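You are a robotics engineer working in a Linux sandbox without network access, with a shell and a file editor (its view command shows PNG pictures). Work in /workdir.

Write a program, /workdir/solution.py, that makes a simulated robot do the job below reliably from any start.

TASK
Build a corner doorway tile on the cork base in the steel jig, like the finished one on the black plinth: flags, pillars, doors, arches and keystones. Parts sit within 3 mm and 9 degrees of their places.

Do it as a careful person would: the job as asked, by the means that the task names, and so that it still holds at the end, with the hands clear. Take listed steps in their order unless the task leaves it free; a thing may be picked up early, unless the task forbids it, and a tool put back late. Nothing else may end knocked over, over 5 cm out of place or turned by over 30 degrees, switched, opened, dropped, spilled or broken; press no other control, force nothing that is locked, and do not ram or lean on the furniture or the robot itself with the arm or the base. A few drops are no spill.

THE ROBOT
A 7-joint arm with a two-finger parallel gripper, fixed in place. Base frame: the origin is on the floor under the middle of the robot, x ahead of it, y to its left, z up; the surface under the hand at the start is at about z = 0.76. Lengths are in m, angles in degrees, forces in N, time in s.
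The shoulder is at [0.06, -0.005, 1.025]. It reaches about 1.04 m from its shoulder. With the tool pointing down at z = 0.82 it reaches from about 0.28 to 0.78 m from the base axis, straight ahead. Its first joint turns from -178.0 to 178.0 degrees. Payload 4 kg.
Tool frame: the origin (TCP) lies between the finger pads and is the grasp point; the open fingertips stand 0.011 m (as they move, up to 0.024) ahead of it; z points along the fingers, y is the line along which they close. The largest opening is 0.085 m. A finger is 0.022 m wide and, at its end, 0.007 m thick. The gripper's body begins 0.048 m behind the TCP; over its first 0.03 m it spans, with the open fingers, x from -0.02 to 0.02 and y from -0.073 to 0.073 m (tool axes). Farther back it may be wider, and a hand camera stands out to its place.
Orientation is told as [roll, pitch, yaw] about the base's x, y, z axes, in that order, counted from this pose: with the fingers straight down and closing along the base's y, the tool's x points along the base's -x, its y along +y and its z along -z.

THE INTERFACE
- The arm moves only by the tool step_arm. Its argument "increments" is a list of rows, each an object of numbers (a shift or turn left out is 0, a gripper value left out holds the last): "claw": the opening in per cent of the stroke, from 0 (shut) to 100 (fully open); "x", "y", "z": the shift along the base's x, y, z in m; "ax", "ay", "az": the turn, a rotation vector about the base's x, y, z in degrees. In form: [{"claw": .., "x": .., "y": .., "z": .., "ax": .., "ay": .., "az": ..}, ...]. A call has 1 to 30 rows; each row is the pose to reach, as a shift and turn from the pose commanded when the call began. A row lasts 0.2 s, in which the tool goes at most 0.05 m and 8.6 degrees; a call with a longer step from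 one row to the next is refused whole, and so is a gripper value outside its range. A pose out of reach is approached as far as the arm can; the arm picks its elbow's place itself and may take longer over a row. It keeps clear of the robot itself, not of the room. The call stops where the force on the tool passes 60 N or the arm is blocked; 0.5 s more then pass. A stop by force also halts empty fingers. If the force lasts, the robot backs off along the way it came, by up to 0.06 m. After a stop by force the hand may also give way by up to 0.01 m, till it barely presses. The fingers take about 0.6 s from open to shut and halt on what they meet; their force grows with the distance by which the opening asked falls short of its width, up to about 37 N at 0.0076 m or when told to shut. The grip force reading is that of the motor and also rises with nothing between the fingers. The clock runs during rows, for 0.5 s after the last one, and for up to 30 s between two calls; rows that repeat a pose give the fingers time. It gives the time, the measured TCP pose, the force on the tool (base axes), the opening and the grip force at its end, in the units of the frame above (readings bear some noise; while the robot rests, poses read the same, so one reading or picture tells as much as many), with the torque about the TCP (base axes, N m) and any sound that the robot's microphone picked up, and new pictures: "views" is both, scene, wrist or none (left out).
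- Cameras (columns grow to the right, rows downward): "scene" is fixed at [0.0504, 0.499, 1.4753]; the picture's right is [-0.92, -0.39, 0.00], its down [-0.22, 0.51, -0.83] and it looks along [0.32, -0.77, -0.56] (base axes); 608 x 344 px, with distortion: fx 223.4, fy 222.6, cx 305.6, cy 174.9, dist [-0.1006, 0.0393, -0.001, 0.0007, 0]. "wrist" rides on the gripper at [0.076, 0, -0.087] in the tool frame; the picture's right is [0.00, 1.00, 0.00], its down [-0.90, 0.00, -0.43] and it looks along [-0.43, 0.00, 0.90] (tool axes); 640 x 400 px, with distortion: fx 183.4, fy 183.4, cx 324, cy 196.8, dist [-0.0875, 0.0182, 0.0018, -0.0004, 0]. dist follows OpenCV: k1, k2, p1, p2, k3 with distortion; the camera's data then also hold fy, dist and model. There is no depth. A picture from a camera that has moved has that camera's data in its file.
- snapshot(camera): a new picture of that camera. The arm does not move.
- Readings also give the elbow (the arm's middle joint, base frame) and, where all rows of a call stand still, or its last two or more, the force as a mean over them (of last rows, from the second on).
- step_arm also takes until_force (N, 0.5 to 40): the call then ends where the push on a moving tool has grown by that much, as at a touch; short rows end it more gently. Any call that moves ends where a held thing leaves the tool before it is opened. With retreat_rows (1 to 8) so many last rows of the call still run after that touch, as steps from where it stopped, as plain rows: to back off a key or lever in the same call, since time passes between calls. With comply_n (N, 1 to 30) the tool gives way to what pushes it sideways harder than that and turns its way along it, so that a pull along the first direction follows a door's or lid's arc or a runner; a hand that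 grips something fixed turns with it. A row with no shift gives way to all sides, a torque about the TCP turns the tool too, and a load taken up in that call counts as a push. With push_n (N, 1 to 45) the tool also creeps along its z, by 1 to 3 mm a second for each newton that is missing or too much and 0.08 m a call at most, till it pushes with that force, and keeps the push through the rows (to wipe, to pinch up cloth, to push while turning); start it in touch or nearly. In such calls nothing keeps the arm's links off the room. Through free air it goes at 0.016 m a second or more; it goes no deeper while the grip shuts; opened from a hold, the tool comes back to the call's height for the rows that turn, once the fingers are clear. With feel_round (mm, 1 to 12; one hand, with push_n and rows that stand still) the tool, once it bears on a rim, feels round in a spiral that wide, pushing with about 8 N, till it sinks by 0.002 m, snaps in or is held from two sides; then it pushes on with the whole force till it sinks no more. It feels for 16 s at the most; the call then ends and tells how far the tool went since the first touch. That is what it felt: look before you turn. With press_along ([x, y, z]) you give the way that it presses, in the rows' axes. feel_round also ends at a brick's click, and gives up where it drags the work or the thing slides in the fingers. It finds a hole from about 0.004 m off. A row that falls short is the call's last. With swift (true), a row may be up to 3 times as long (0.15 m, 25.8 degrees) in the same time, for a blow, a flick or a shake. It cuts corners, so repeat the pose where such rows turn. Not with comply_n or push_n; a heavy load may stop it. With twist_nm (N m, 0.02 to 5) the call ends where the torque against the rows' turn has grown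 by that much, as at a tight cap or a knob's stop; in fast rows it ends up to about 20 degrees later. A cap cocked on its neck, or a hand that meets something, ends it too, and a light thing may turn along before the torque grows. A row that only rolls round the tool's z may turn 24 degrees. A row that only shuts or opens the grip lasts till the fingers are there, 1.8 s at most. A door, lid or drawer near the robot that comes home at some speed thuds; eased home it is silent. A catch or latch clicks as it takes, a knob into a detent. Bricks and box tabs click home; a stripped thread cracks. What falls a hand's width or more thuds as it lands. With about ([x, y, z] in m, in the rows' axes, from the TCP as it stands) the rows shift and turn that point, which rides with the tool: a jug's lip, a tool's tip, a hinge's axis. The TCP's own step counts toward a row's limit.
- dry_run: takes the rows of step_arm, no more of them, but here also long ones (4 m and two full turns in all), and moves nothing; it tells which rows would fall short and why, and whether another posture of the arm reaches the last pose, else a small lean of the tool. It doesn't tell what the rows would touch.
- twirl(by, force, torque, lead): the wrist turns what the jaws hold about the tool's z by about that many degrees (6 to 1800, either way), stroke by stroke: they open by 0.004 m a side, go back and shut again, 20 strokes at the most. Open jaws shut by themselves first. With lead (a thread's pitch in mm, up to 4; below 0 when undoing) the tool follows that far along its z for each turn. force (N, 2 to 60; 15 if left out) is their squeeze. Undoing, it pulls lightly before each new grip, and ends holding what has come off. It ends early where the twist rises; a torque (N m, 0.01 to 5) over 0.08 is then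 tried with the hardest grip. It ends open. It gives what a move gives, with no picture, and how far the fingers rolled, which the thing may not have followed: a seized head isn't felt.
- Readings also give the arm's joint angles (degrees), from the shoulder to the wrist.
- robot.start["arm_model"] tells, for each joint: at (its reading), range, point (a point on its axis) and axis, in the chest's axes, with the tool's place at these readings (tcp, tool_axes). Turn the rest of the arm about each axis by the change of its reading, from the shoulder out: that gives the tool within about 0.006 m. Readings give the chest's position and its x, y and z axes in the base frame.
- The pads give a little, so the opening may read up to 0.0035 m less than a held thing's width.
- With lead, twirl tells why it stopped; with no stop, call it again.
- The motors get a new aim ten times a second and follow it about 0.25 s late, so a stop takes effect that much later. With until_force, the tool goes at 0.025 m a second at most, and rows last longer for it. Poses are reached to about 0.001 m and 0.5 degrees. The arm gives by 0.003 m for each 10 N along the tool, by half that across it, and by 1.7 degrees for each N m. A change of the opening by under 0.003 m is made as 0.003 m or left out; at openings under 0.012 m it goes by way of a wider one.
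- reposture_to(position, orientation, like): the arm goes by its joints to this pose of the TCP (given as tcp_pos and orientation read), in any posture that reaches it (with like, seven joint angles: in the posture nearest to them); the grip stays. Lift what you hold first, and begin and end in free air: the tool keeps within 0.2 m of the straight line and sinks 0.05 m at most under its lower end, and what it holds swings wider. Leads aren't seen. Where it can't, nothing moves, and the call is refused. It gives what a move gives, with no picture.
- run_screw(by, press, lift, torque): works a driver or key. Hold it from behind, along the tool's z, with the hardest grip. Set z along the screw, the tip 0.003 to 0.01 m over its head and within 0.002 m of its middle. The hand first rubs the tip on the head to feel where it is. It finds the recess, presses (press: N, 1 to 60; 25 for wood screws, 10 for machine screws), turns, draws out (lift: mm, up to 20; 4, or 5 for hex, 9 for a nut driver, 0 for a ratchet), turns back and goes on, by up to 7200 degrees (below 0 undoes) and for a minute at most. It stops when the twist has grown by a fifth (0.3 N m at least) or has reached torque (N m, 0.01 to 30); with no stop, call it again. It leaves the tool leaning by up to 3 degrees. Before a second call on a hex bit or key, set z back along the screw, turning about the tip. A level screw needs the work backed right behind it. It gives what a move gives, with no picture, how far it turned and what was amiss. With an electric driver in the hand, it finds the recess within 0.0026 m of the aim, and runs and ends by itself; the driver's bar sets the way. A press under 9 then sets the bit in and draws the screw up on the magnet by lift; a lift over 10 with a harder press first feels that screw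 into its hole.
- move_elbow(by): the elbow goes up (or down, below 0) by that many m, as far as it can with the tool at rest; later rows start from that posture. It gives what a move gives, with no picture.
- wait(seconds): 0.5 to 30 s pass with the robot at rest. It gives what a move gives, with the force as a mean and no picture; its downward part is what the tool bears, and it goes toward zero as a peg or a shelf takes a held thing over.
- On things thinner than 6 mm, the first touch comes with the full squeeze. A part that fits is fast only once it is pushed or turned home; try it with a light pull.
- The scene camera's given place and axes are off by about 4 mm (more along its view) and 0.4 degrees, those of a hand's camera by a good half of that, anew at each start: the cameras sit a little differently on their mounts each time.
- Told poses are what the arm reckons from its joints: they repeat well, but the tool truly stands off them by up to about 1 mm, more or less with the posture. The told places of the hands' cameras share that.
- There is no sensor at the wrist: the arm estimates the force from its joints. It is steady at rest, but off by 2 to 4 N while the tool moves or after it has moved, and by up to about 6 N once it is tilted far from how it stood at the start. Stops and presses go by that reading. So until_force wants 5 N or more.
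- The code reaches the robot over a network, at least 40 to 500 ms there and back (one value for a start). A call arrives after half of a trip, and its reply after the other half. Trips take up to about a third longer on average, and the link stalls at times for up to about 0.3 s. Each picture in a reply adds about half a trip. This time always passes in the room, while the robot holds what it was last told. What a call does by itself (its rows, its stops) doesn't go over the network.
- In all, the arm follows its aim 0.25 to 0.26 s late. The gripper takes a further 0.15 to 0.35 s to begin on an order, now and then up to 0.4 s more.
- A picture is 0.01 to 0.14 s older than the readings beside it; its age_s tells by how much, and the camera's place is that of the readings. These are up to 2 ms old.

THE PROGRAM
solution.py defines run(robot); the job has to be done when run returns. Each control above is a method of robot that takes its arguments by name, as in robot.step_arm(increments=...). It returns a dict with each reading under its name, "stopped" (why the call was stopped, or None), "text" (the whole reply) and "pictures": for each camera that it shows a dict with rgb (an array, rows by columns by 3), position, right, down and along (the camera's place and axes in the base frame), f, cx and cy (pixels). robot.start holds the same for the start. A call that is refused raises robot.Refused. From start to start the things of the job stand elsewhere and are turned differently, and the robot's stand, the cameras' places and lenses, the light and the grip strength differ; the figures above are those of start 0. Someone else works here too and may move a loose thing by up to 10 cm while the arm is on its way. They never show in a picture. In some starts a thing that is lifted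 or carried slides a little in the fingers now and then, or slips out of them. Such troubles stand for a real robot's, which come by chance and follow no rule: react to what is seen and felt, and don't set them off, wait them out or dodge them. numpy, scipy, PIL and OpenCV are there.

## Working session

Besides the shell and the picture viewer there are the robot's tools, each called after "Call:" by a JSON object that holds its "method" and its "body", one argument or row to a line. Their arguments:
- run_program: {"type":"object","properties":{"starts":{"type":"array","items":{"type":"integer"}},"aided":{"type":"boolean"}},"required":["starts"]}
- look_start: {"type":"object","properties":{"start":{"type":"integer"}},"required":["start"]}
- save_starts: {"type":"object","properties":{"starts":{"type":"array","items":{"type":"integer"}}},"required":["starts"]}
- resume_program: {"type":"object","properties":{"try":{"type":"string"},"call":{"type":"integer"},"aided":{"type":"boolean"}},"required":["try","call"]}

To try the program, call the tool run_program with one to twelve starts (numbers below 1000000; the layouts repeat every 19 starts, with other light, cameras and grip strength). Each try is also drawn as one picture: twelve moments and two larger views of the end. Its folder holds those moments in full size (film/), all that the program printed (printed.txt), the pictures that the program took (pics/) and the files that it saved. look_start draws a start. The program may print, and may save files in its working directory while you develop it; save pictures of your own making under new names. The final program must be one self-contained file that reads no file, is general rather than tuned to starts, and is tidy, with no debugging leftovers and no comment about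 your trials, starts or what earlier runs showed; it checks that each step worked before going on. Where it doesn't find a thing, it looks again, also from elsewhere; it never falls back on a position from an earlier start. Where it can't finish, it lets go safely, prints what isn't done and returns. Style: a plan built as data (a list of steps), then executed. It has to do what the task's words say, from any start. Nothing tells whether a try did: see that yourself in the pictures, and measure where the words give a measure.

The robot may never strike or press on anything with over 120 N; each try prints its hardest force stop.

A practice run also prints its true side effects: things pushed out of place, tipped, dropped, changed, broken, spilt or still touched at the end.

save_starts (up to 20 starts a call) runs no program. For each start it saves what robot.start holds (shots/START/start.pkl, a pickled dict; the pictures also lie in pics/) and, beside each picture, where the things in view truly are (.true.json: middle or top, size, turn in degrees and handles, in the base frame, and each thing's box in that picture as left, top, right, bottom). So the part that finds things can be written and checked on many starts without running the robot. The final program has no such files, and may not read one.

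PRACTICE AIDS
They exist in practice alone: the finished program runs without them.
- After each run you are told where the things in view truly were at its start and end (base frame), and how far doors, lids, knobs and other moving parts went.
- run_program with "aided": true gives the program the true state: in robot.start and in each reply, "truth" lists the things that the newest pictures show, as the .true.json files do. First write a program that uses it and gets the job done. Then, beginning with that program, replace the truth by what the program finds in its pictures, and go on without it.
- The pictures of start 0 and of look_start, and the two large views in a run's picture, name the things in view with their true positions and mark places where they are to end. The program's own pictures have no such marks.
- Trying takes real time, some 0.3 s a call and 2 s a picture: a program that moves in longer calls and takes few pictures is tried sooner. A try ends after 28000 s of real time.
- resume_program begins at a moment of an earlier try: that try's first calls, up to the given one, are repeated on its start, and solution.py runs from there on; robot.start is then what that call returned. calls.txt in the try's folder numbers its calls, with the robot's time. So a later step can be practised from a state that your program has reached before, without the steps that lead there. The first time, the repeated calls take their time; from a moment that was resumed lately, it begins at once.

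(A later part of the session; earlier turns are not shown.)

Call:
{"method": "run_program", "body": {
  "starts": [415,422,424,425,426,427,428,429,430,431,432,433],
  "aided": true
}}

```text
start 415: the program ran to its end; ended at 1038 s after 601 calls; force stops 0; side effects: none; picture: runs/031_start415/film.png
truly, at the start (base frame, m): holed floor flag middle [0.236, -0.418, 0.764], turned -4.0 degrees; holed floor flag middle [0.377, -0.661, 0.764], turned -118.0 degrees; holed floor flag middle [0.471, -0.657, 0.764], turned 69.0 degrees; plain floor flag middle [0.394, -0.417, 0.764], turned -26.0 degrees; corner pillar middle [0.126, -0.469, 0.798], turned -109.0 degrees; door jamb middle [-0.115, -0.44, 0.788], turned 53.0 degrees; door jamb middle [0.076, -0.649, 0.788], turned -40.0 degrees; plank door middle [-0.057, -0.581, 0.795], turned -170.0 degrees; plank door middle [-0.065, -0.54, 0.795], turned -170.0 degrees; stone arch middle [0.342, -0.483, 0.774], turned -148.0 degrees; stone arch middle [0.056, -0.466, 0.774], turned -144.0 degrees; ochre keystone middle [0.421, -0.604, 0.768], turned 122.0 degrees; ochre keystone middle [0.467, -0.41, 0.768], turned 8.0 degrees; slotted parts holder middle [-0.061, -0.56, 0.769], turned -170.0 degrees; single doorway tile middle [-0.125, -0.68, 0.789], turned -180.0 degrees; grey floor tile middle [-0.21, -0.68, 0.764], turned -175.0 degrees
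truly, at the end (base frame, m): holed floor flag middle [0.2, -0.597, 0.776], turned 87.0 degrees; holed floor flag middle [0.241, -0.561, 0.776], turned -95.0 degrees; holed floor flag middle [0.238, -0.599, 0.776], turned 176.0 degrees; plain floor flag middle [0.204, -0.559, 0.776], turned 176.0 degrees; corner pillar middle [0.247, -0.609, 0.819], turned 176.0 degrees; door jamb middle [0.251, -0.552, 0.809], turned 86.0 degrees; door jamb middle [0.191, -0.605, 0.809], turned 178.0 degrees; plank door middle [0.25, -0.581, 0.811], turned -94.0 degrees; stone arch middle [0.211, -0.607, 0.843], turned 176.0 degrees; stone arch middle [0.25, -0.573, 0.843], turned 85.0 degrees; ochre keystone middle [0.25, -0.581, 0.853], turned 85.0 degrees; ochre keystone middle [0.219, -0.608, 0.853], turned -4.0 degrees; steel tile jig middle [0.221, -0.579, 0.777], turned 176.0 degrees; rough plaster cast middle [0.2, -0.71, 0.766], turned 180.0 degrees; stirring rod middle [0.125, -0.765, 0.763], turned -90.0 degrees; slotted parts holder middle [-0.061, -0.56, 0.769], turned -169.0 degrees
[282] first door: stopped in row 30: the held thing left the tool; the commanded pose is now the measured one
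[390] second door: the door is not where it was
[601] The tile is built.
calls 601 sim 1038s real 1261s cpu 178s feels 1
TRUTH all seated | peak force 4

start 422: the program ran to its end; ended at 724 s after 415 calls; force stops 0; side effects: none; picture: runs/031_start422/film.png
truly, at the start (base frame, m): holed floor flag middle [0.724, -0.259, 0.764], turned 5.0 degrees; holed floor flag middle [0.644, -0.203, 0.764], turned 178.0 degrees; holed floor flag middle [0.572, -0.166, 0.764], turned -5.0 degrees; plain floor flag middle [0.577, -0.081, 0.764], turned -119.0 degrees; corner pillar middle [0.499, -0.15, 0.798], turned 147.0 degrees; door jamb middle [0.315, -0.291, 0.788], turned 86.0 degrees; door jamb middle [0.284, -0.527, 0.788], turned -62.0 degrees; plank door middle [0.348, -0.452, 0.795], turned -110.0 degrees; plank door middle [0.309, -0.437, 0.795], turned -110.0 degrees; stone arch middle [0.215, -0.499, 0.774], turned 147.0 degrees; stone arch middle [0.245, -0.381, 0.774], turned -91.0 degrees; ochre keystone middle [0.386, -0.204, 0.768], turned -109.0 degrees; ochre keystone middle [0.642, -0.359, 0.768], turned 33.0 degrees; slotted parts holder middle [0.328, -0.445, 0.769], turned -110.0 degrees; steel tile jig middle [0.492, -0.322, 0.777], turned -135.0 degrees; single doorway tile middle [0.322, -0.64, 0.789], turned -135.0 degrees
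truly, at the end (base frame, m): holed floor flag middle [0.492, -0.349, 0.776], turned 135.0 degrees; holed floor flag middle [0.492, -0.295, 0.776], turned -45.0 degrees; holed floor flag middle [0.519, -0.322, 0.776], turned -134.0 degrees; plain floor flag middle [0.465, -0.322, 0.776], turned -135.0 degrees; corner pillar middle [0.532, -0.322, 0.819], turned -135.0 degrees; door jamb middle [0.491, -0.362, 0.809], turned -135.0 degrees; door jamb middle [0.492, -0.281, 0.809], turned 135.0 degrees; plank door middle [0.511, -0.342, 0.811], turned -135.0 degrees; plank door middle [0.512, -0.302, 0.811], turned -45.0 degrees; stone arch middle [0.507, -0.296, 0.843], turned 135.0 degrees; stone arch middle [0.506, -0.348, 0.843], turned -135.0 degrees; ochre keystone middle [0.512, -0.302, 0.853], turned -45.0 degrees; ochre keystone middle [0.512, -0.342, 0.853], turned 45.0 degrees; steel tile jig middle [0.492, -0.322, 0.777], turned -135.0 degrees; slotted parts holder middle [0.328, -0.445, 0.769], turned -110.0 degrees; rough plaster cast middle [0.573, -0.431, 0.766], turned -135.0 degrees
[415] The tile is built.
calls 415 sim 724s real 891s cpu 92s feels 0
TRUTH all seated | peak force 5

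start 424: the program ran to its end; ended at 769 s after 431 calls; force stops 0; side effects: none; picture: runs/031_start424/film.png
truly, at the start (base frame, m): holed floor flag middle [0.428, -0.386, 0.764], turned -133.0 degrees; holed floor flag middle [0.215, -0.401, 0.764], turned -167.0 degrees; holed floor flag middle [0.28, -0.391, 0.764], turned -123.0 degrees; plain floor flag middle [0.36, -0.408, 0.764], turned -6.0 degrees; corner pillar middle [0.429, -0.562, 0.798], turned 61.0 degrees; door jamb middle [-0.088, -0.406, 0.788], turned 163.0 degrees; door jamb middle [0.358, -0.499, 0.788], turned 129.0 degrees; plank door middle [0.043, -0.55, 0.795], turned 170.0 degrees; plank door middle [0.05, -0.509, 0.795], turned 170.0 degrees; stone arch middle [0.089, -0.437, 0.774], turned -20.0 degrees; stone arch middle [0.105, -0.389, 0.774], turned -177.0 degrees; ochre keystone middle [0.49, -0.505, 0.768], turned 172.0 degrees; ochre keystone middle [0.366, -0.351, 0.768], turned 57.0 degrees; steel tile jig middle [0.27, -0.525, 0.777], turned 180.0 degrees; finished sample tile middle [0.575, -0.505, 0.818], turned 180.0 degrees; rough plaster cast middle [0.25, -0.66, 0.766], turned 180.0 degrees
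truly, at the end (base frame, m): holed floor flag middle [0.289, -0.544, 0.776], turned 178.0 degrees; holed floor flag middle [0.289, -0.506, 0.776], turned -89.0 degrees; holed floor flag middle [0.251, -0.545, 0.776], turned 89.0 degrees; plain floor flag middle [0.251, -0.506, 0.776], turned 180.0 degrees; corner pillar middle [0.299, -0.554, 0.819], turned 180.0 degrees; door jamb middle [0.241, -0.554, 0.809], turned 180.0 degrees; door jamb middle [0.298, -0.497, 0.809], turned 90.0 degrees; plank door middle [0.298, -0.526, 0.811], turned 90.0 degrees; stone arch middle [0.261, -0.554, 0.843], turned 179.0 degrees; stone arch middle [0.299, -0.518, 0.843], turned 90.0 degrees; ochre keystone middle [0.298, -0.526, 0.853], turned -90.0 degrees; ochre keystone middle [0.269, -0.554, 0.853], turned -1.0 degrees; steel tile jig middle [0.27, -0.525, 0.777], turned -180.0 degrees; rough plaster cast middle [0.25, -0.66, 0.766], turned 180.0 degrees; slotted parts holder middle [0.047, -0.53, 0.769], turned 169.0 degrees; stirring rod middle [0.175, -0.715, 0.763], turned -90.0 degrees
[431] The tile is built.
calls 431 sim 768s real 934s cpu 96s feels 3
TRUTH all seated | peak force 8

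start 425: the program ran to its end; ended at 746 s after 453 calls; force stops 0; side effects: none; picture: runs/031_start425/film.png
truly, at the start (base frame, m): holed floor flag middle [0.33, -0.447, 0.764], turned -155.0 degrees; holed floor flag middle [0.328, -0.615, 0.764], turned -3.0 degrees; holed floor flag middle [0.264, -0.406, 0.764], turned -124.0 degrees; plain floor flag middle [0.403, -0.546, 0.764], turned 152.0 degrees; corner pillar middle [-0.046, -0.59, 0.798], turned 131.0 degrees; door jamb middle [0.404, -0.402, 0.788], turned 106.0 degrees; door jamb middle [0.202, -0.408, 0.788], turned -152.0 degrees; plank door middle [-0.027, -0.509, 0.795], turned 155.0 degrees; plank door middle [-0.009, -0.471, 0.795], turned 155.0 degrees; stone arch middle [0.082, -0.443, 0.774], turned -85.0 degrees; stone arch middle [0.073, -0.522, 0.774], turned -138.0 degrees; ochre keystone middle [0.135, -0.425, 0.768], turned 171.0 degrees; ochre keystone middle [0.447, -0.656, 0.768], turned -156.0 degrees; finished sample tile middle [0.525, -0.505, 0.818], turned -180.0 degrees; steel tile jig middle [0.22, -0.525, 0.777], turned -180.0 degrees
truly, at the end (base frame, m): holed floor flag middle [0.24, -0.506, 0.776], turned -89.0 degrees; holed floor flag middle [0.239, -0.544, 0.776], turned 179.0 degrees; holed floor flag middle [0.201, -0.544, 0.776], turned 90.0 degrees; plain floor flag middle [0.201, -0.506, 0.776], turned 180.0 degrees; corner pillar middle [0.249, -0.554, 0.819], turned -180.0 degrees; door jamb middle [0.249, -0.497, 0.809], turned 90.0 degrees; door jamb middle [0.192, -0.554, 0.809], turned -180.0 degrees; plank door middle [0.248, -0.525, 0.811], turned 90.0 degrees; stone arch middle [0.249, -0.517, 0.843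], turned 90.0 degrees; stone arch middle [0.212, -0.554, 0.843], turned -180.0 degrees; ochre keystone middle [0.221, -0.554, 0.853], turned -179.0 degrees; ochre keystone middle [0.249, -0.525, 0.853], turned 90.0 degrees; steel tile jig middle [0.22, -0.525, 0.777], turned -180.0 degrees; rough plaster cast middle [0.2, -0.66, 0.766], turned -180.0 degrees; slotted parts holder middle [-0.018, -0.49, 0.769], turned 155.0 degrees; stirring rod middle [0.125, -0.715, 0.763], turned -90.0 degrees
[316] second arch: the arch has just been moved
[453] The tile is built.
calls 453 sim 746s real 916s cpu 112s feels 2
TRUTH all seated | peak force 11

start 426: the program ran to its end; ended at 737 s after 386 calls; force stops 0; side effects: none; picture: runs/031_start426/film.png
truly, at the start (base frame, m): holed floor flag middle [0.611, -0.221, 0.764], turned 152.0 degrees; holed floor flag middle [0.378, -0.452, 0.764], turned -14.0 degrees; holed floor flag middle [0.671, -0.302, 0.764], turned -146.0 degrees; plain floor flag middle [0.52, -0.114, 0.764], turned 92.0 degrees; corner pillar middle [0.218, -0.44, 0.798], turned 53.0 degrees; door jamb middle [0.409, -0.196, 0.788], turned 136.0 degrees; door jamb middle [0.19, -0.396, 0.788], turned 42.0 degrees; plank door middle [0.339, -0.364, 0.795], turned -119.0 degrees; plank door middle [0.302, -0.343, 0.795], turned -119.0 degrees; stone arch middle [0.316, -0.481, 0.774], turned 165.0 degrees; stone arch middle [0.344, -0.233, 0.774], turned -2.0 degrees; ochre keystone middle [0.545, -0.201, 0.768], turned 14.0 degrees; ochre keystone middle [0.409, -0.39, 0.768], turned -164.0 degrees; slotted parts holder middle [0.32, -0.353, 0.769], turned -119.0 degrees; steel tile jig middle [0.492, -0.322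, 0.777], turned -135.0 degrees; rough plaster cast middle [0.573, -0.431, 0.766], turned -135.0 degrees
truly, at the end (base frame, m): holed floor flag middle [0.491, -0.349, 0.776], turned 135.0 degrees; holed floor flag middle [0.491, -0.295, 0.776], turned -45.0 degrees; holed floor flag middle [0.518, -0.322, 0.776], turned -134.0 degrees; plain floor flag middle [0.465, -0.321, 0.776], turned -135.0 degrees; corner pillar middle [0.532, -0.322, 0.819], turned -137.0 degrees; door jamb middle [0.491, -0.362, 0.809], turned -135.0 degrees; door jamb middle [0.492, -0.281, 0.809], turned 136.0 degrees; plank door middle [0.512, -0.301, 0.811], turned -45.0 degrees; stone arch middle [0.507, -0.295, 0.843], turned 135.0 degrees; stone arch middle [0.505, -0.348, 0.843], turned -135.0 degrees; ochre keystone middle [0.512, -0.3, 0.853], turned -45.0 degrees; ochre keystone middle [0.511, -0.342, 0.853], turned -136.0 degrees; steel tile jig middle [0.491, -0.322, 0.777], turned -135.0 degrees; slotted parts holder middle [0.32, -0.353, 0.769], turned -119.0 degrees; rough plaster cast middle [0.573, -0.431, 0.766], turned -135.0 degrees; stirring rod middle [0.559, -0.523, 0.763], turned -45.0 degrees
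[386] The tile is built.
calls 386 sim 737s real 916s cpu 92s feels 3
TRUTH all seated | peak force 7

start 427: the program ran to its end; ended at 685 s after 428 calls; force stops 0; side effects: none; picture: runs/031_start427/film.png
truly, at the start (base frame, m): holed floor flag middle [0.322, -0.534, 0.764], turned 78.0 degrees; holed floor flag middle [0.322, -0.455, 0.764], turned -52.0 degrees; holed floor flag middle [0.405, -0.497, 0.764], turned -166.0 degrees; plain floor flag middle [0.433, -0.7, 0.764], turned 142.0 degrees; corner pillar middle [-0.132, -0.501, 0.798], turned -55.0 degrees; door jamb middle [0.395, -0.615, 0.788], turned -80.0 degrees; door jamb middle [0.123, -0.492, 0.788], turned 148.0 degrees; plank door middle [-0.02, -0.569, 0.795], turned 176.0 degrees; plank door middle [-0.017, -0.528, 0.795], turned 176.0 degrees; stone arch middle [0.154, -0.423, 0.774], turned 42.0 degrees; stone arch middle [0.037, -0.452, 0.774], turned -126.0 degrees; ochre keystone middle [0.219, -0.467, 0.768], turned 168.0 degrees; ochre keystone middle [0.317, -0.612, 0.768], turned 50.0 degrees; slotted parts holder middle [-0.018, -0.549, 0.769], turned 176.0 degrees; single doorway tile middle [-0.125, -0.68, 0.789], turned 180.0 degrees; steel tile jig middle [0.22, -0.575, 0.777], turned 180.0 degrees
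truly, at the end (base frame, m): holed floor flag middle [0.201, -0.594, 0.776], turned 90.0 degrees; holed floor flag middle [0.238, -0.556, 0.776], turned -90.0 degrees; holed floor flag middle [0.239, -0.594, 0.776], turned 180.0 degrees; plain floor flag middle [0.201, -0.556, 0.776], turned -180.0 degrees; corner pillar middle [0.248, -0.604, 0.819], turned 180.0 degrees; door jamb middle [0.249, -0.546, 0.809], turned 90.0 degrees; door jamb middle [0.191, -0.603, 0.809], turned -179.0 degrees; plank door middle [0.248, -0.575, 0.811], turned -90.0 degrees; stone arch middle [0.212, -0.604, 0.843], turned 179.0 degrees; stone arch middle [0.248, -0.567, 0.843], turned 89.0 degrees; ochre keystone middle [0.219, -0.604, 0.853], turned 179.0 degrees; ochre keystone middle [0.249, -0.575, 0.853], turned 89.0 degrees; steel tile jig middle [0.22, -0.575, 0.777], turned 180.0 degrees; rough plaster cast middle [0.2, -0.71, 0.766], turned 180.0 degrees; slotted parts holder middle [-0.018, -0.549, 0.769], turned 175.0 degrees; stirring rod middle [0.125, -0.765, 0.763], turned -90.0 degrees
[428] The tile is built.
calls 428 sim 685s real 856s cpu 91s feels 1
TRUTH all seated | peak force 8

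start 428: the program ran to its end; ended at 1218 s after 579 calls; force stops 0; side effects: none; picture: runs/031_start428/film.png
truly, at the start (base frame, m): holed floor flag middle [0.097, -0.504, 0.764], turned -135.0 degrees; holed floor flag middle [0.414, -0.404, 0.764], turned -76.0 degrees; holed floor flag middle [0.33, -0.64, 0.764], turned -153.0 degrees; plain floor flag middle [0.155, -0.41, 0.764], turned 174.0 degrees; corner pillar middle [0.285, -0.405, 0.798], turned 137.0 degrees; door jamb middle [-0.043, -0.476, 0.788], turned 66.0 degrees; door jamb middle [0.34, -0.465, 0.788], turned -38.0 degrees; plank door middle [0.012, -0.57, 0.795], turned -179.0 degrees; plank door middle [0.011, -0.528, 0.795], turned -179.0 degrees; stone arch middle [0.395, -0.477, 0.774], turned 75.0 degrees; stone arch middle [-0.153, -0.431, 0.774], turned 91.0 degrees; ochre keystone middle [0.164, -0.36, 0.768], turned -176.0 degrees; ochre keystone middle [0.209, -0.367, 0.768], turned -59.0 degrees; finished sample tile middle [0.525, -0.505, 0.818], turned 180.0 degrees; steel tile jig middle [0.22, -0.525, 0.777], turned 180.0 degrees
truly, at the end (base frame, m): holed floor flag middle [0.201, -0.544, 0.776], turned 90.0 degrees; holed floor flag middle [0.239, -0.506, 0.776], turned -90.0 degrees; holed floor flag middle [0.239, -0.544, 0.776], turned 180.0 degrees; plain floor flag middle [0.201, -0.506, 0.776], turned 180.0 degrees; corner pillar middle [0.249, -0.554, 0.819], turned -180.0 degrees; door jamb middle [0.248, -0.496, 0.809], turned 89.0 degrees; door jamb middle [0.191, -0.554, 0.809], turned 180.0 degrees; plank door middle [0.248, -0.525, 0.811], turned -90.0 degrees; stone arch middle [0.212, -0.554, 0.843], turned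 -180.0 degrees; stone arch middle [0.248, -0.517, 0.843], turned 90.0 degrees; ochre keystone middle [0.248, -0.525, 0.853], turned 90.0 degrees; ochre keystone middle [0.22, -0.554, 0.853], turned 0.0 degrees; steel tile jig middle [0.22, -0.525, 0.777], turned 180.0 degrees; rough plaster cast middle [0.2, -0.66, 0.766], turned 180.0 degrees; slotted parts holder middle [0.012, -0.548, 0.769], turned -179.0 degrees; stirring rod middle [0.125, -0.715, 0.763], turned -90.0 degrees
[117] second jamb flag: the holed flag is not in the fingers as it should be
[311] second jamb: the second jamb does not sit right
[579] The tile is built.
calls 579 sim 1218s real 1263s cpu 157s feels 4
TRUTH all seated | peak force 8

start 429: the program ran to its end; ended at 847 s after 426 calls; force stops 0; side effects: none; picture: runs/031_start429/film.png
truly, at the start (base frame, m): holed floor flag middle [0.481, -0.187, 0.764], turned 14.0 degrees; holed floor flag middle [0.421, -0.282, 0.764], turned 116.0 degrees; holed floor flag middle [0.646, -0.299, 0.764], turned 0.0 degrees; plain floor flag middle [0.754, -0.248, 0.764], turned 33.0 degrees; corner pillar middle [0.72, -0.305, 0.798], turned -113.0 degrees; door jamb middle [0.384, -0.412, 0.788], turned -25.0 degrees; door jamb middle [0.28, -0.45, 0.788], turned -139.0 degrees; plank door middle [0.39, -0.543, 0.795], turned -162.0 degrees; plank door middle [0.377, -0.503, 0.795], turned -162.0 degrees; stone arch middle [0.256, -0.63, 0.774], turned 122.0 degrees; stone arch middle [0.218, -0.5, 0.774], turned -94.0 degrees; ochre keystone middle [0.323, -0.387, 0.768], turned 41.0 degrees; ochre keystone middle [0.443, -0.224, 0.768], turned 146.0 degrees; slotted parts holder middle [0.383, -0.523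, 0.769], turned -162.0 degrees
truly, at the end (base frame, m): holed floor flag middle [0.527, -0.33, 0.776], turned -45.0 degrees; holed floor flag middle [0.527, -0.384, 0.776], turned 135.0 degrees; holed floor flag middle [0.554, -0.357, 0.776], turned -135.0 degrees; plain floor flag middle [0.5, -0.357, 0.776], turned -135.0 degrees; corner pillar middle [0.567, -0.358, 0.819], turned -135.0 degrees; door jamb middle [0.527, -0.398, 0.809], turned -136.0 degrees; door jamb middle [0.527, -0.317, 0.809], turned 134.0 degrees; plank door middle [0.547, -0.378, 0.811], turned -135.0 degrees; stone arch middle [0.542, -0.332, 0.843], turned 135.0 degrees; stone arch middle [0.541, -0.383, 0.843], turned -135.0 degrees; ochre keystone middle [0.547, -0.337, 0.853], turned 135.0 degrees; ochre keystone middle [0.547, -0.378, 0.853], turned -135.0 degrees; steel tile jig middle [0.527, -0.357, 0.777], turned -135.0 degrees; rough plaster cast middle [0.608, -0.467, 0.766], turned -135.0 degrees; slotted parts holder middle [0.383, -0.522, 0.769], turned -162.0 degrees; stirring rod middle [0.594, -0.559, 0.763], turned -45.0 degrees
[426] The tile is built.
calls 426 sim 847s real 1190s cpu 209s feels 0
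TRUTH all seated | peak force 6

start 430: the program ran to its end; ended at 1026 s after 493 calls; force stops 0; side effects: none; picture: runs/031_start430/film.png
truly, at the start (base frame, m): holed floor flag middle [0.215, -0.271, 0.764], turned 155.0 degrees; holed floor flag middle [0.306, -0.188, 0.764], turned -94.0 degrees; holed floor flag middle [0.428, -0.081, 0.764], turned -9.0 degrees; plain floor flag middle [0.546, -0.229, 0.764], turned -3.0 degrees; corner pillar middle [0.271, -0.252, 0.798], turned 149.0 degrees; door jamb middle [0.2, -0.463, 0.788], turned -70.0 degrees; door jamb middle [0.397, -0.143, 0.788], turned 75.0 degrees; plank door middle [0.262, -0.411, 0.795], turned -147.0 degrees; plank door middle [0.239, -0.376, 0.795], turned -147.0 degrees; stone arch middle [0.322, -0.345, 0.774], turned 170.0 degrees; stone arch middle [0.474, -0.029, 0.774], turned 137.0 degrees; ochre keystone middle [0.548, -0.12, 0.768], turned -64.0 degrees; ochre keystone middle [0.63, -0.17, 0.768], turned -41.0 degrees; slotted parts holder middle [0.251, -0.393, 0.769], turned -147.0 degrees; single doorway tile middle [0.251, -0.569, 0.789], turned -135.0 degrees; grey floor tile middle [0.191, -0.629, 0.764], turned -130.0 degrees
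truly, at the end (base frame, m): holed floor flag middle [0.448, -0.251, 0.776], turned -135.0 degrees; holed floor flag middle [0.42, -0.278, 0.776], turned 135.0 degrees; holed floor flag middle [0.421, -0.224, 0.776], turned -45.0 degrees; plain floor flag middle [0.394, -0.251, 0.776], turned -135.0 degrees; corner pillar middle [0.461, -0.251, 0.819], turned -135.0 degrees; door jamb middle [0.421, -0.211, 0.809], turned 136.0 degrees; door jamb middle [0.421, -0.292, 0.809], turned -135.0 degrees; plank door middle [0.441, -0.231, 0.811], turned -46.0 degrees; plank door middle [0.441, -0.271, 0.811], turned -135.0 degrees; stone arch middle [0.435, -0.277, 0.843], turned -135.0 degrees; stone arch middle [0.436, -0.225, 0.843], turned 135.0 degrees; ochre keystone middle [0.441, -0.23, 0.853], turned -45.0 degrees; ochre keystone middle [0.441, -0.271, 0.853], turned 45.0 degrees; steel tile jig middle [0.421, -0.251, 0.777], turned -135.0 degrees; rough plaster cast middle [0.502, -0.361, 0.766], turned -135.0 degrees; slotted parts holder middle [0.25, -0.393, 0.769], turned -146.0 degrees
[63] inner flag: stopped in row 6: the held thing left the tool; the commanded pose is now the measured one
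[493] The tile is built.
calls 493 sim 1026s real 1318s cpu 224s feels 2
TRUTH all seated | peak force 10

start 431: the program ran to its end; ended at 186 s after 92 calls; force stops 0; side effects: none; picture: runs/031_start431/film.png
truly, at the start (base frame, m): holed floor flag middle [0.355, -0.527, 0.764], turned 88.0 degrees; holed floor flag middle [0.338, -0.788, 0.764], turned 71.0 degrees; holed floor flag middle [0.224, -0.547, 0.764], turned -56.0 degrees; plain floor flag middle [0.377, -0.616, 0.764], turned -58.0 degrees; corner pillar middle [0.138, -0.578, 0.798], turned -58.0 degrees; door jamb middle [0.362, -0.703, 0.788], turned 145.0 degrees; door jamb middle [0.086, -0.522, 0.788], turned -101.0 degrees; plank door middle [0.073, -0.632, 0.795], turned -169.0 degrees; plank door middle [0.065, -0.59, 0.795], turned -169.0 degrees; stone arch middle [0.285, -0.543, 0.774], turned -87.0 degrees; stone arch middle [-0.011, -0.535, 0.774], turned -99.0 degrees; ochre keystone middle [0.065, -0.707, 0.768], turned 126.0 degrees; ochre keystone middle [0.432, -0.539, 0.768], turned 167.0 degrees; slotted parts holder middle [0.069, -0.611, 0.769], turned -169.0 degrees; steel tile jig middle [0.22, -0.675, 0.777], turned 180.0 degrees
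truly, at the end (base frame, m): holed floor flag middle [0.355, -0.527, 0.764], turned 88.0 degrees; holed floor flag middle [0.338, -0.788, 0.764], turned 71.0 degrees; holed floor flag middle [0.224, -0.547, 0.764], turned -56.0 degrees; plain floor flag middle [0.377, -0.616, 0.764], turned -58.0 degrees; corner pillar middle [0.138, -0.578, 0.798], turned -58.0 degrees; door jamb middle [0.362, -0.703, 0.788], turned 145.0 degrees; door jamb middle [0.086, -0.522, 0.788], turned -101.0 degrees; plank door middle [0.073, -0.632, 0.795], turned -169.0 degrees; plank door middle [0.065, -0.59, 0.795], turned -169.0 degrees; stone arch middle [0.285, -0.543, 0.774], turned -87.0 degrees; stone arch middle [-0.011, -0.535, 0.774], turned -99.0 degrees; ochre keystone middle [0.065, -0.707, 0.768], turned 126.0 degrees; ochre keystone middle [0.432, -0.539, 0.768], turned 167.0 degrees; slotted parts holder middle [0.069, -0.611, 0.769], turned -169.0 degrees; steel tile jig middle [0.22, -0.675, 0.777], turned 180.0 degrees; rough plaster cast middle [0.2, -0.81, 0.766], turned 180.0 degrees
[91] Stopped: the seat of the inner flag is out of reach.
[92] Not done: inner flag, first jamb flag, second jamb flag, corner flag, corner pillar, first jamb, second jamb, 
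calls 92 sim 186s real 378s cpu 57s feels 0
TRUTH inner flag 180.9mm 32 tilt 0; first jamb flag 149.3mm 146 tilt 0; second jamb flag 110.7mm 34 tilt 0; corner flag 137.0mm 109 tilt 0; corner pillar 168.5mm 122 tilt 0; first jamb 171.8mm 35 tilt 0; second jamb 128.5mm 55 tilt 0; first door 164.2mm 11 tilt 0; second door 181.4mm 79 tilt 0; first arch | peak force 4

start 432: the program ran to its end; ended at 966 s after 523 calls; force stops 0; side effects: none; picture: runs/031_start432/film.png
truly, at the start (base frame, m): holed floor flag middle [0.44, -0.659, 0.764], turned 74.0 degrees; holed floor flag middle [0.427, -0.448, 0.764], turned 171.0 degrees; holed floor flag middle [0.349, -0.413, 0.764], turned 56.0 degrees; plain floor flag middle [0.346, -0.511, 0.764], turned -7.0 degrees; corner pillar middle [0.321, -0.594, 0.798], turned -81.0 degrees; door jamb middle [0.201, -0.361, 0.788], turned -36.0 degrees; door jamb middle [0.178, -0.411, 0.788], turned -3.0 degrees; plank door middle [-0.044, -0.543, 0.795], turned -159.0 degrees; plank door middle [-0.058, -0.504, 0.795], turned -159.0 degrees; stone arch middle [0.053, -0.469, 0.774], turned -1.0 degrees; stone arch middle [-0.047, -0.388, 0.774], turned 14.0 degrees; ochre keystone middle [0.231, -0.42, 0.768], turned 24.0 degrees; ochre keystone middle [0.504, -0.404, 0.768], turned 86.0 degrees
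truly, at the end (base frame, m): holed floor flag middle [0.238, -0.544, 0.776], turned 180.0 degrees; holed floor flag middle [0.239, -0.506, 0.776], turned -90.0 degrees; holed floor flag middle [0.2, -0.544, 0.776], turned 89.0 degrees; plain floor flag middle [0.201, -0.506, 0.776], turned 180.0 degrees; corner pillar middle [0.248, -0.554, 0.819], turned 180.0 degrees; door jamb middle [0.248, -0.497, 0.809], turned 90.0 degrees; door jamb middle [0.191, -0.553, 0.809], turned 179.0 degrees; stone arch middle [0.211, -0.554, 0.843], turned 179.0 degrees; stone arch middle [0.248, -0.517, 0.843], turned 90.0 degrees; ochre keystone middle [0.248, -0.526, 0.853], turned 90.0 degrees; ochre keystone middle [0.22, -0.554, 0.853], turned 179.0 degrees; steel tile jig middle [0.219, -0.525, 0.777], turned 180.0 degrees; rough plaster cast middle [0.2, -0.66, 0.766], turned 180.0 degrees; slotted parts holder middle [-0.051, -0.523, 0.769], turned -159.0 degrees; stirring rod middle [0.125, -0.715, 0.763], turned -90.0 degrees; finished sample tile middle [0.525, -0.505, 0.818], turned 180.0 degrees
[363] second arch: stopped in row 13: the held thing left the tool; the commanded pose is now the measured one
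[523] The tile is built.
calls 523 sim 966s real 1154s cpu 149s feels 2
TRUTH all seated | peak force 9

start 433: the program ran to its end; ended at 667 s after 415 calls; force stops 0; side effects: none; picture: runs/031_start433/film.png
truly, at the start (base frame, m): holed floor flag middle [0.505, -0.21, 0.764], turned 98.0 degrees; holed floor flag middle [0.419, -0.297, 0.764], turned 66.0 degrees; holed floor flag middle [0.715, -0.256, 0.764], turned -35.0 degrees; plain floor flag middle [0.557, -0.113, 0.764], turned -15.0 degrees; corner pillar middle [0.582, -0.254, 0.798], turned -73.0 degrees; door jamb middle [0.605, -0.217, 0.788], turned 49.0 degrees; door jamb middle [0.356, -0.363, 0.788], turned 6.0 degrees; plank door middle [0.329, -0.511, 0.795], turned -116.0 degrees; plank door middle [0.291, -0.492, 0.795], turned -116.0 degrees; stone arch middle [0.33, -0.415, 0.774], turned -40.0 degrees; stone arch middle [0.434, -0.503, 0.774], turned 27.0 degrees; ochre keystone middle [0.463, -0.441, 0.768], turned -77.0 degrees; ochre keystone middle [0.666, -0.288, 0.768], turned -135.0 degrees; slotted parts holder middle [0.31, -0.501, 0.769], turned -116.0 degrees; steel tile jig middle [0.527, -0.357, 0.777], turned -135.0 degrees; single doorway tile middle [0.357, -0.675, 0.789], turned -135.0 degrees
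truly, at the end (base frame, m): holed floor flag middle [0.527, -0.33, 0.776], turned -45.0 degrees; holed floor flag middle [0.527, -0.384, 0.776], turned 135.0 degrees; holed floor flag middle [0.554, -0.357, 0.776], turned -135.0 degrees; plain floor flag middle [0.5, -0.357, 0.776], turned -135.0 degrees; corner pillar middle [0.567, -0.357, 0.819], turned -135.0 degrees; door jamb middle [0.527, -0.398, 0.809], turned -135.0 degrees; door jamb middle [0.527, -0.317, 0.809], turned 134.0 degrees; plank door middle [0.547, -0.378, 0.811], turned -135.0 degrees; stone arch middle [0.542, -0.331, 0.843], turned 135.0 degrees; stone arch middle [0.541, -0.383, 0.843], turned -135.0 degrees; ochre keystone middle [0.548, -0.337, 0.853], turned -45.0 degrees; ochre keystone middle [0.547, -0.377, 0.853], turned -135.0 degrees; steel tile jig middle [0.527, -0.357, 0.777], turned -135.0 degrees; rough plaster cast middle [0.608, -0.467, 0.766], turned -135.0 degrees; slotted parts holder middle [0.31, -0.502, 0.769], turned -115.0 degrees; stirring rod middle [0.594, -0.558, 0.763], turned -45.0 degrees
[415] The tile is built.
calls 415 sim 667s real 1030s cpu 162s feels 1
TRUTH all seated | peak force 7
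```

```bash
cd /workdir && cat runs/031_start431/diag.txt | cut -c1-300; cat dev/rep.py | head -40; cat dev/lib.py | head -30
```

```text
[0 0s] /workdir/runs/031_start431 ['stopped', 'text', 'time_s', 'tcp_pos', 'orientation', 'ft_force', 'torque', 'grip_width', 'gripper_force', 'joint angles', 'elbow', 'chest position', 'chest axes', 'truth', 'pictures', 'arm_model']
[91 179s] survey 56s cpu missing ['plain flag', 'holed flag', 'pillar', 'jamb', 'arch', 'keystone'] built 0 cam [ 1.1 -0.7  5.1  0.2  0.1  0.1] 1.85 []
[91 179s] ## Stopped: the seat of the inner flag is out of reach.
[92 186s] ## Not done: inner flag, first jamb flag, second jamb flag, corner flag, corner pillar, first jamb, second jamb, first door, second door, first arch, second arch, first keystone, second keystone
"""Load a harness log."""
import sys,os,glob,pickle,time
for f in sorted(glob.glob('/workdir/src/*.py')): exec(compile(open(f).read(),f,'exec'))
_l=open('/workdir/dev/lib.py').read(); exec(_l[_l.index('cv2.setNumThreads'):])
class Run:
    def __init__(s,name):
        s.log,s.ev=pickle.load(open(glob.glob(f'/workdir/runs/{name}/log.pkl')[0],'rb'))
        r=s.log[0][2]; s.cam=Camera()
        st=[e[1] for e in s.ev if e[1]]
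        if st: s.cam.error,s.cam.blur=st[0]['cam']
    def opening(s,n): return next(s.log[k][2]['grip_width'] for k in range(n,-1,-1) if 'grip_width' in s.log[k][2])*1000
    def pic(s,n): return Picture(s.log[n][2]['pictures']['wrist'],s.cam,s.opening(n))
    def truth(s,n): return s.log[n][2].get('truth',[])
    def pics(s,a,b): return [k for k in range(a,min(b,len(s.log))) if 'wrist' in (s.log[k][2].get('pictures') or {})]
def bench_of(st):
    b=Bench(Body('jig',Pose(*st['jig']))); b.loose=[Body(k,Pose(*p)) for k,p in st['loose']]; b.built=[PLAN[k] for k in st['built']]; return b
import glob, pickle, time, os, sys
for f in sorted(glob.glob('/workdir/src/[a-d]_*.py')): exec(compile(open(f).read(), f, 'exec'))
cv2.setNumThreads(1)
np.set_printoptions(precision=2, suppress=True, linewidth=200)
KIND={'holed floor flag':'holed flag','plain floor flag':'plain flag','corner pillar':'pillar','door jamb':'jamb','plank door':'door','stone arch':'arch','ochre keystone':'keystone','steel tile jig':'jig','slotted parts holder':'holder'}
DOWN = np.diag([-1.0, 1.0, -1.0])
def tool_of(r): return Pose(1000*np.array(r['tcp_pos']), Rotation.from_euler('xyz', r['orientation'], degrees=True).as_matrix() @ DOWN)
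_a=np.radians(25.5)
MOUNT=Pose(np.array([76.,0,-87]),np.column_stack([[0,1,0],[-np.cos(_a),0,-np.sin(_a)],[-np.sin(_a),0,np.cos(_a)]]))
def body_of(t): return Body(KIND[t['name']], level_pose(t['centre'][0]*1000,t['centre'][1]*1000,t['foot_top_z'][0]*1000,t['yaw']))
def load(run):
    log=pickle.load(open(f'/workdir/runs/{run}/log.pkl','rb')); cam=Camera()
    for l in log: l['P']=Picture(l['pic'],cam,l['last']['grip_width']*1000)
    return log,cam
def show(crop,bodies,scale=3):
    layer=crop.draw(crop.behind,bodies); e=crop.expected(layer); r=crop.misfit(e); s=features(crop.seen)
    def col(f):
        y=np.exp(f[...,0]*.09)-.25; w=f[...,1]*.025; w=w/np.maximum(.1,1-2.5*np.abs(w))*(y+.25)-.14*y
        return np.clip(np.dstack([y-w*.6,y+w*.1,y+w*.5])*95,0,255).astype(np.uint8)
    rr=np.clip(128+np.dstack([r[...,0]-r[...,1],r[...,0],r[...,0]+r[...,1]])*22,0,255).astype(np.uint8)
    return cv2.resize(np.hstack([col(s)*crop.valid[...,None],col(e),rr]),None,fx=scale,fy=scale,interpolation=cv2.INTER_NEAREST)
def tile(ims,cols,out='/tmp/a.png'):
    h=max(i.shape[0] for i in ims);w=max(i.shape[1] for i in ims)
    ims=[cv2.copyMakeBorder(i,0,h-i.shape[0],0,w-i.shape[1],0) for i in ims]
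    while len(ims)%cols: ims.append(ims[0]*0)
    cv2.imwrite(out,np.vstack([np.hstack(ims[k:k+cols]) for k in range(0,len(ims),cols)]))
RUNS=['011_start100','011_start102','011_start105']+[f'012_start{k}' for k in (101,106,107,112,114,115)]

def load_tex():
    for k in ('plain flag','holed flag','pillar','jamb','arch','door'):
```

```bash
cd /workdir && grep -n -A14 "== second jamb 0" runs/031_start428/diag.txt | cut -c1-230 | head -40; echo; grep -n "jig" runs/031_start415/diag.txt | cut -c1-120 | awk '{print}' | sed -n 1,60p | grep -v "\[ *-\?0\.[0-9]* *-\?0\.[0-9]* *-\?0\.[0-9]* *\] -\?0\.[0-4]"
```

```text
76:[279 569s] == second jamb 0.1s at [263. -49.  28.] r 486 up [0. 0. 1.] slack 7 direct lean 0
77-[285 582s]     id jamb q 0.75 g 2645 [263. -49.  28.] [0. 0. 1.]
78-[285 582s]   examine q 0.76 moved [ 0.3 -0.2  0. ] 0.5 truth d [-0.  -0.6  0.2] yaw -0.0 tilt 0
79-[291 592s]   took w 19.2 hold-nominal [-0.3  0.   0.8]
80-[293 598s]   jig q 0.82 [ 0.1 -0.1  0.4] 0.0 z -0.1
81-[293 598s]   hold CHANGED [ 0.4 20.6] 0.5 to seat [ 0.2 -0.1 10.4] truth d [-0.5  0.7  1.9] yaw -0.0 tilt 6
82-[300 613s]   FEEL 1.5 from [-0.3  0.7 10.6] went [-4.1  1.4 10. ] 8s
83-[307 624s]   PRESS
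84-[311 633s]   jig q 0.80 [-0.1  0.2 -0. ] 0.0 z -0.1
85-[311 633s]   sits second jamb q -3.18 [0. 0. 0.] 0.0 truth d [ -0.2  47.4 -34.7] yaw 179.9 tilt 103
86-[311 633s] ## second jamb: the second jamb does not sit right
87-[343 680s]   jig q 0.85 [-0.1 -0.1  0. ] -0.1 z 0.0
88-[343 680s]     id keystone q 0.87 g 5728 [  56. -165.    8.] [0. 0. 1.]
89-[343 680s]     id keystone q 0.87 g 5672 [  10. -158.    8.] [0. 0. 1.]
90-[343 680s]     id arch q 0.83 g 8990 [372. -94.  13.] [0. 0. 1.]
--
103:[359 727s] == second jamb 0.8s at [-28. -76.  13.] r 485 up [-1.  -0.  -0.2] slack 7 turn: close [0. 1. 0.] slants 10 2 -> up [-1.  0.  0.] at [150. -90.  10.]
104-[365 757s]     id jamb q 0.48 g 3059 [-28. -77.  10.] [-1. -0. -0.]
105-[365 757s]   examine q 0.67 moved [-0.  -0.2  0.1] 0.0 truth d [ 0.3 -0.1  1.7] yaw -2.6 tilt 103
106-[368 763s]   took w 19.2 hold-nominal [-0.1  0.   0.4]
107-[370 768s]   hold same [-0.  0.] 0.0 to seat [-179.    61.5  -24.9] truth d [-0.3 -1.1  1.5] yaw 51.9 tilt 92
108-[375 776s] == second jamb 1.0s at [150. -90.  10.] r 434 up [-1.  0.  0.] slack 7 turn: close [-0. -1. -0.] slants 40 50 -> up [0. 0. 1.] at [150. -90.  28.]
109-[381 793s]     id jamb q 0.70 g 4401 [151. -91.  10.] [-1. -0.  0.]
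110-[381 793s]   examine q 0.70 moved [-0.7  0.5  0. ] 0.6 truth d [ 1.  -0.5 -0.2] yaw 112.6 tilt 90
111-[387 803s]   took w 18.9 hold-nominal [0.  0.  0.6]
112-[390 814s]   hold same [-0.  0.] -0.0 to seat [-178.7   61.5   -5.8] truth d [ 0.5 -1.   0.4] yaw -0.0 tilt 0
113:[395 824s] == second jamb 0.1s at [150. -90.  28.] r 434 up [0. 0. 1.] slack 7 direct lean 0
114-[402 840s]     id jamb q 0.74 g 2686 [150. -90.  28.] [0. 0. 1.]
115-[402 840s]   examine q 0.74 moved [ 0.5 -0.1  0. ] 0.0 truth d [-0.2 -0.9  0.2] yaw 0.0 tilt 0
116-[406 848s]   took w 18.9 hold-nominal [0.  0.  0.4]
117-[408 852s]   jig q 0.83 [ 0.3 -0.2  0.5] -0.1 z 0.2
118-[408 852s]   hold same [-0.  0.] -0.0 to seat [ 0.9 -0.1 29.8] truth d [-0.5 -0.1  0.3] yaw -0.1 tilt 0
119-[413 878s]   FEEL 1.5 from [-0.3 -0.1  9.8] went [ 0.   0.  10.1] 20s
120-[420 892s]   jig q 0.85 [-0.4  0.2 -0.1] 0.1 z 0.0
121-[420 892s]   sits second jamb q 0.71 [0. 0. 0.] 0.0 truth d [ 0.8 -0.5  0.2] yaw -0.0 tilt 0
122-[423 898s] == first door 0.1s at [208.   3.  34.] r 529 up [0. 0. 1.] slack 7 direct lean 0
123-[429 911s]   examine q 0.56 moved [-0.5  0.1  0. ] 0.1 truth d [-0.  -1.3  0.6] yaw 0.2 tilt 0
124-[435 921s]   took w 6.0 hold-nominal [0.6 0.  0.5]
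125-[437 928s]   jig q 0.87 [-0.  -0.  -0.1] 0.0 z -0.0
126-[437 928s]   hold same [0. 0.] -0.0 to seat [-0.1  0.3 93.2] truth d [ 0.5 -0.9  0.4] yaw 0.3 tilt 1

43:[201 358s]   jig q 0.85 [ 1.2 -3.7  0.3] -4.1 z 0.1
```

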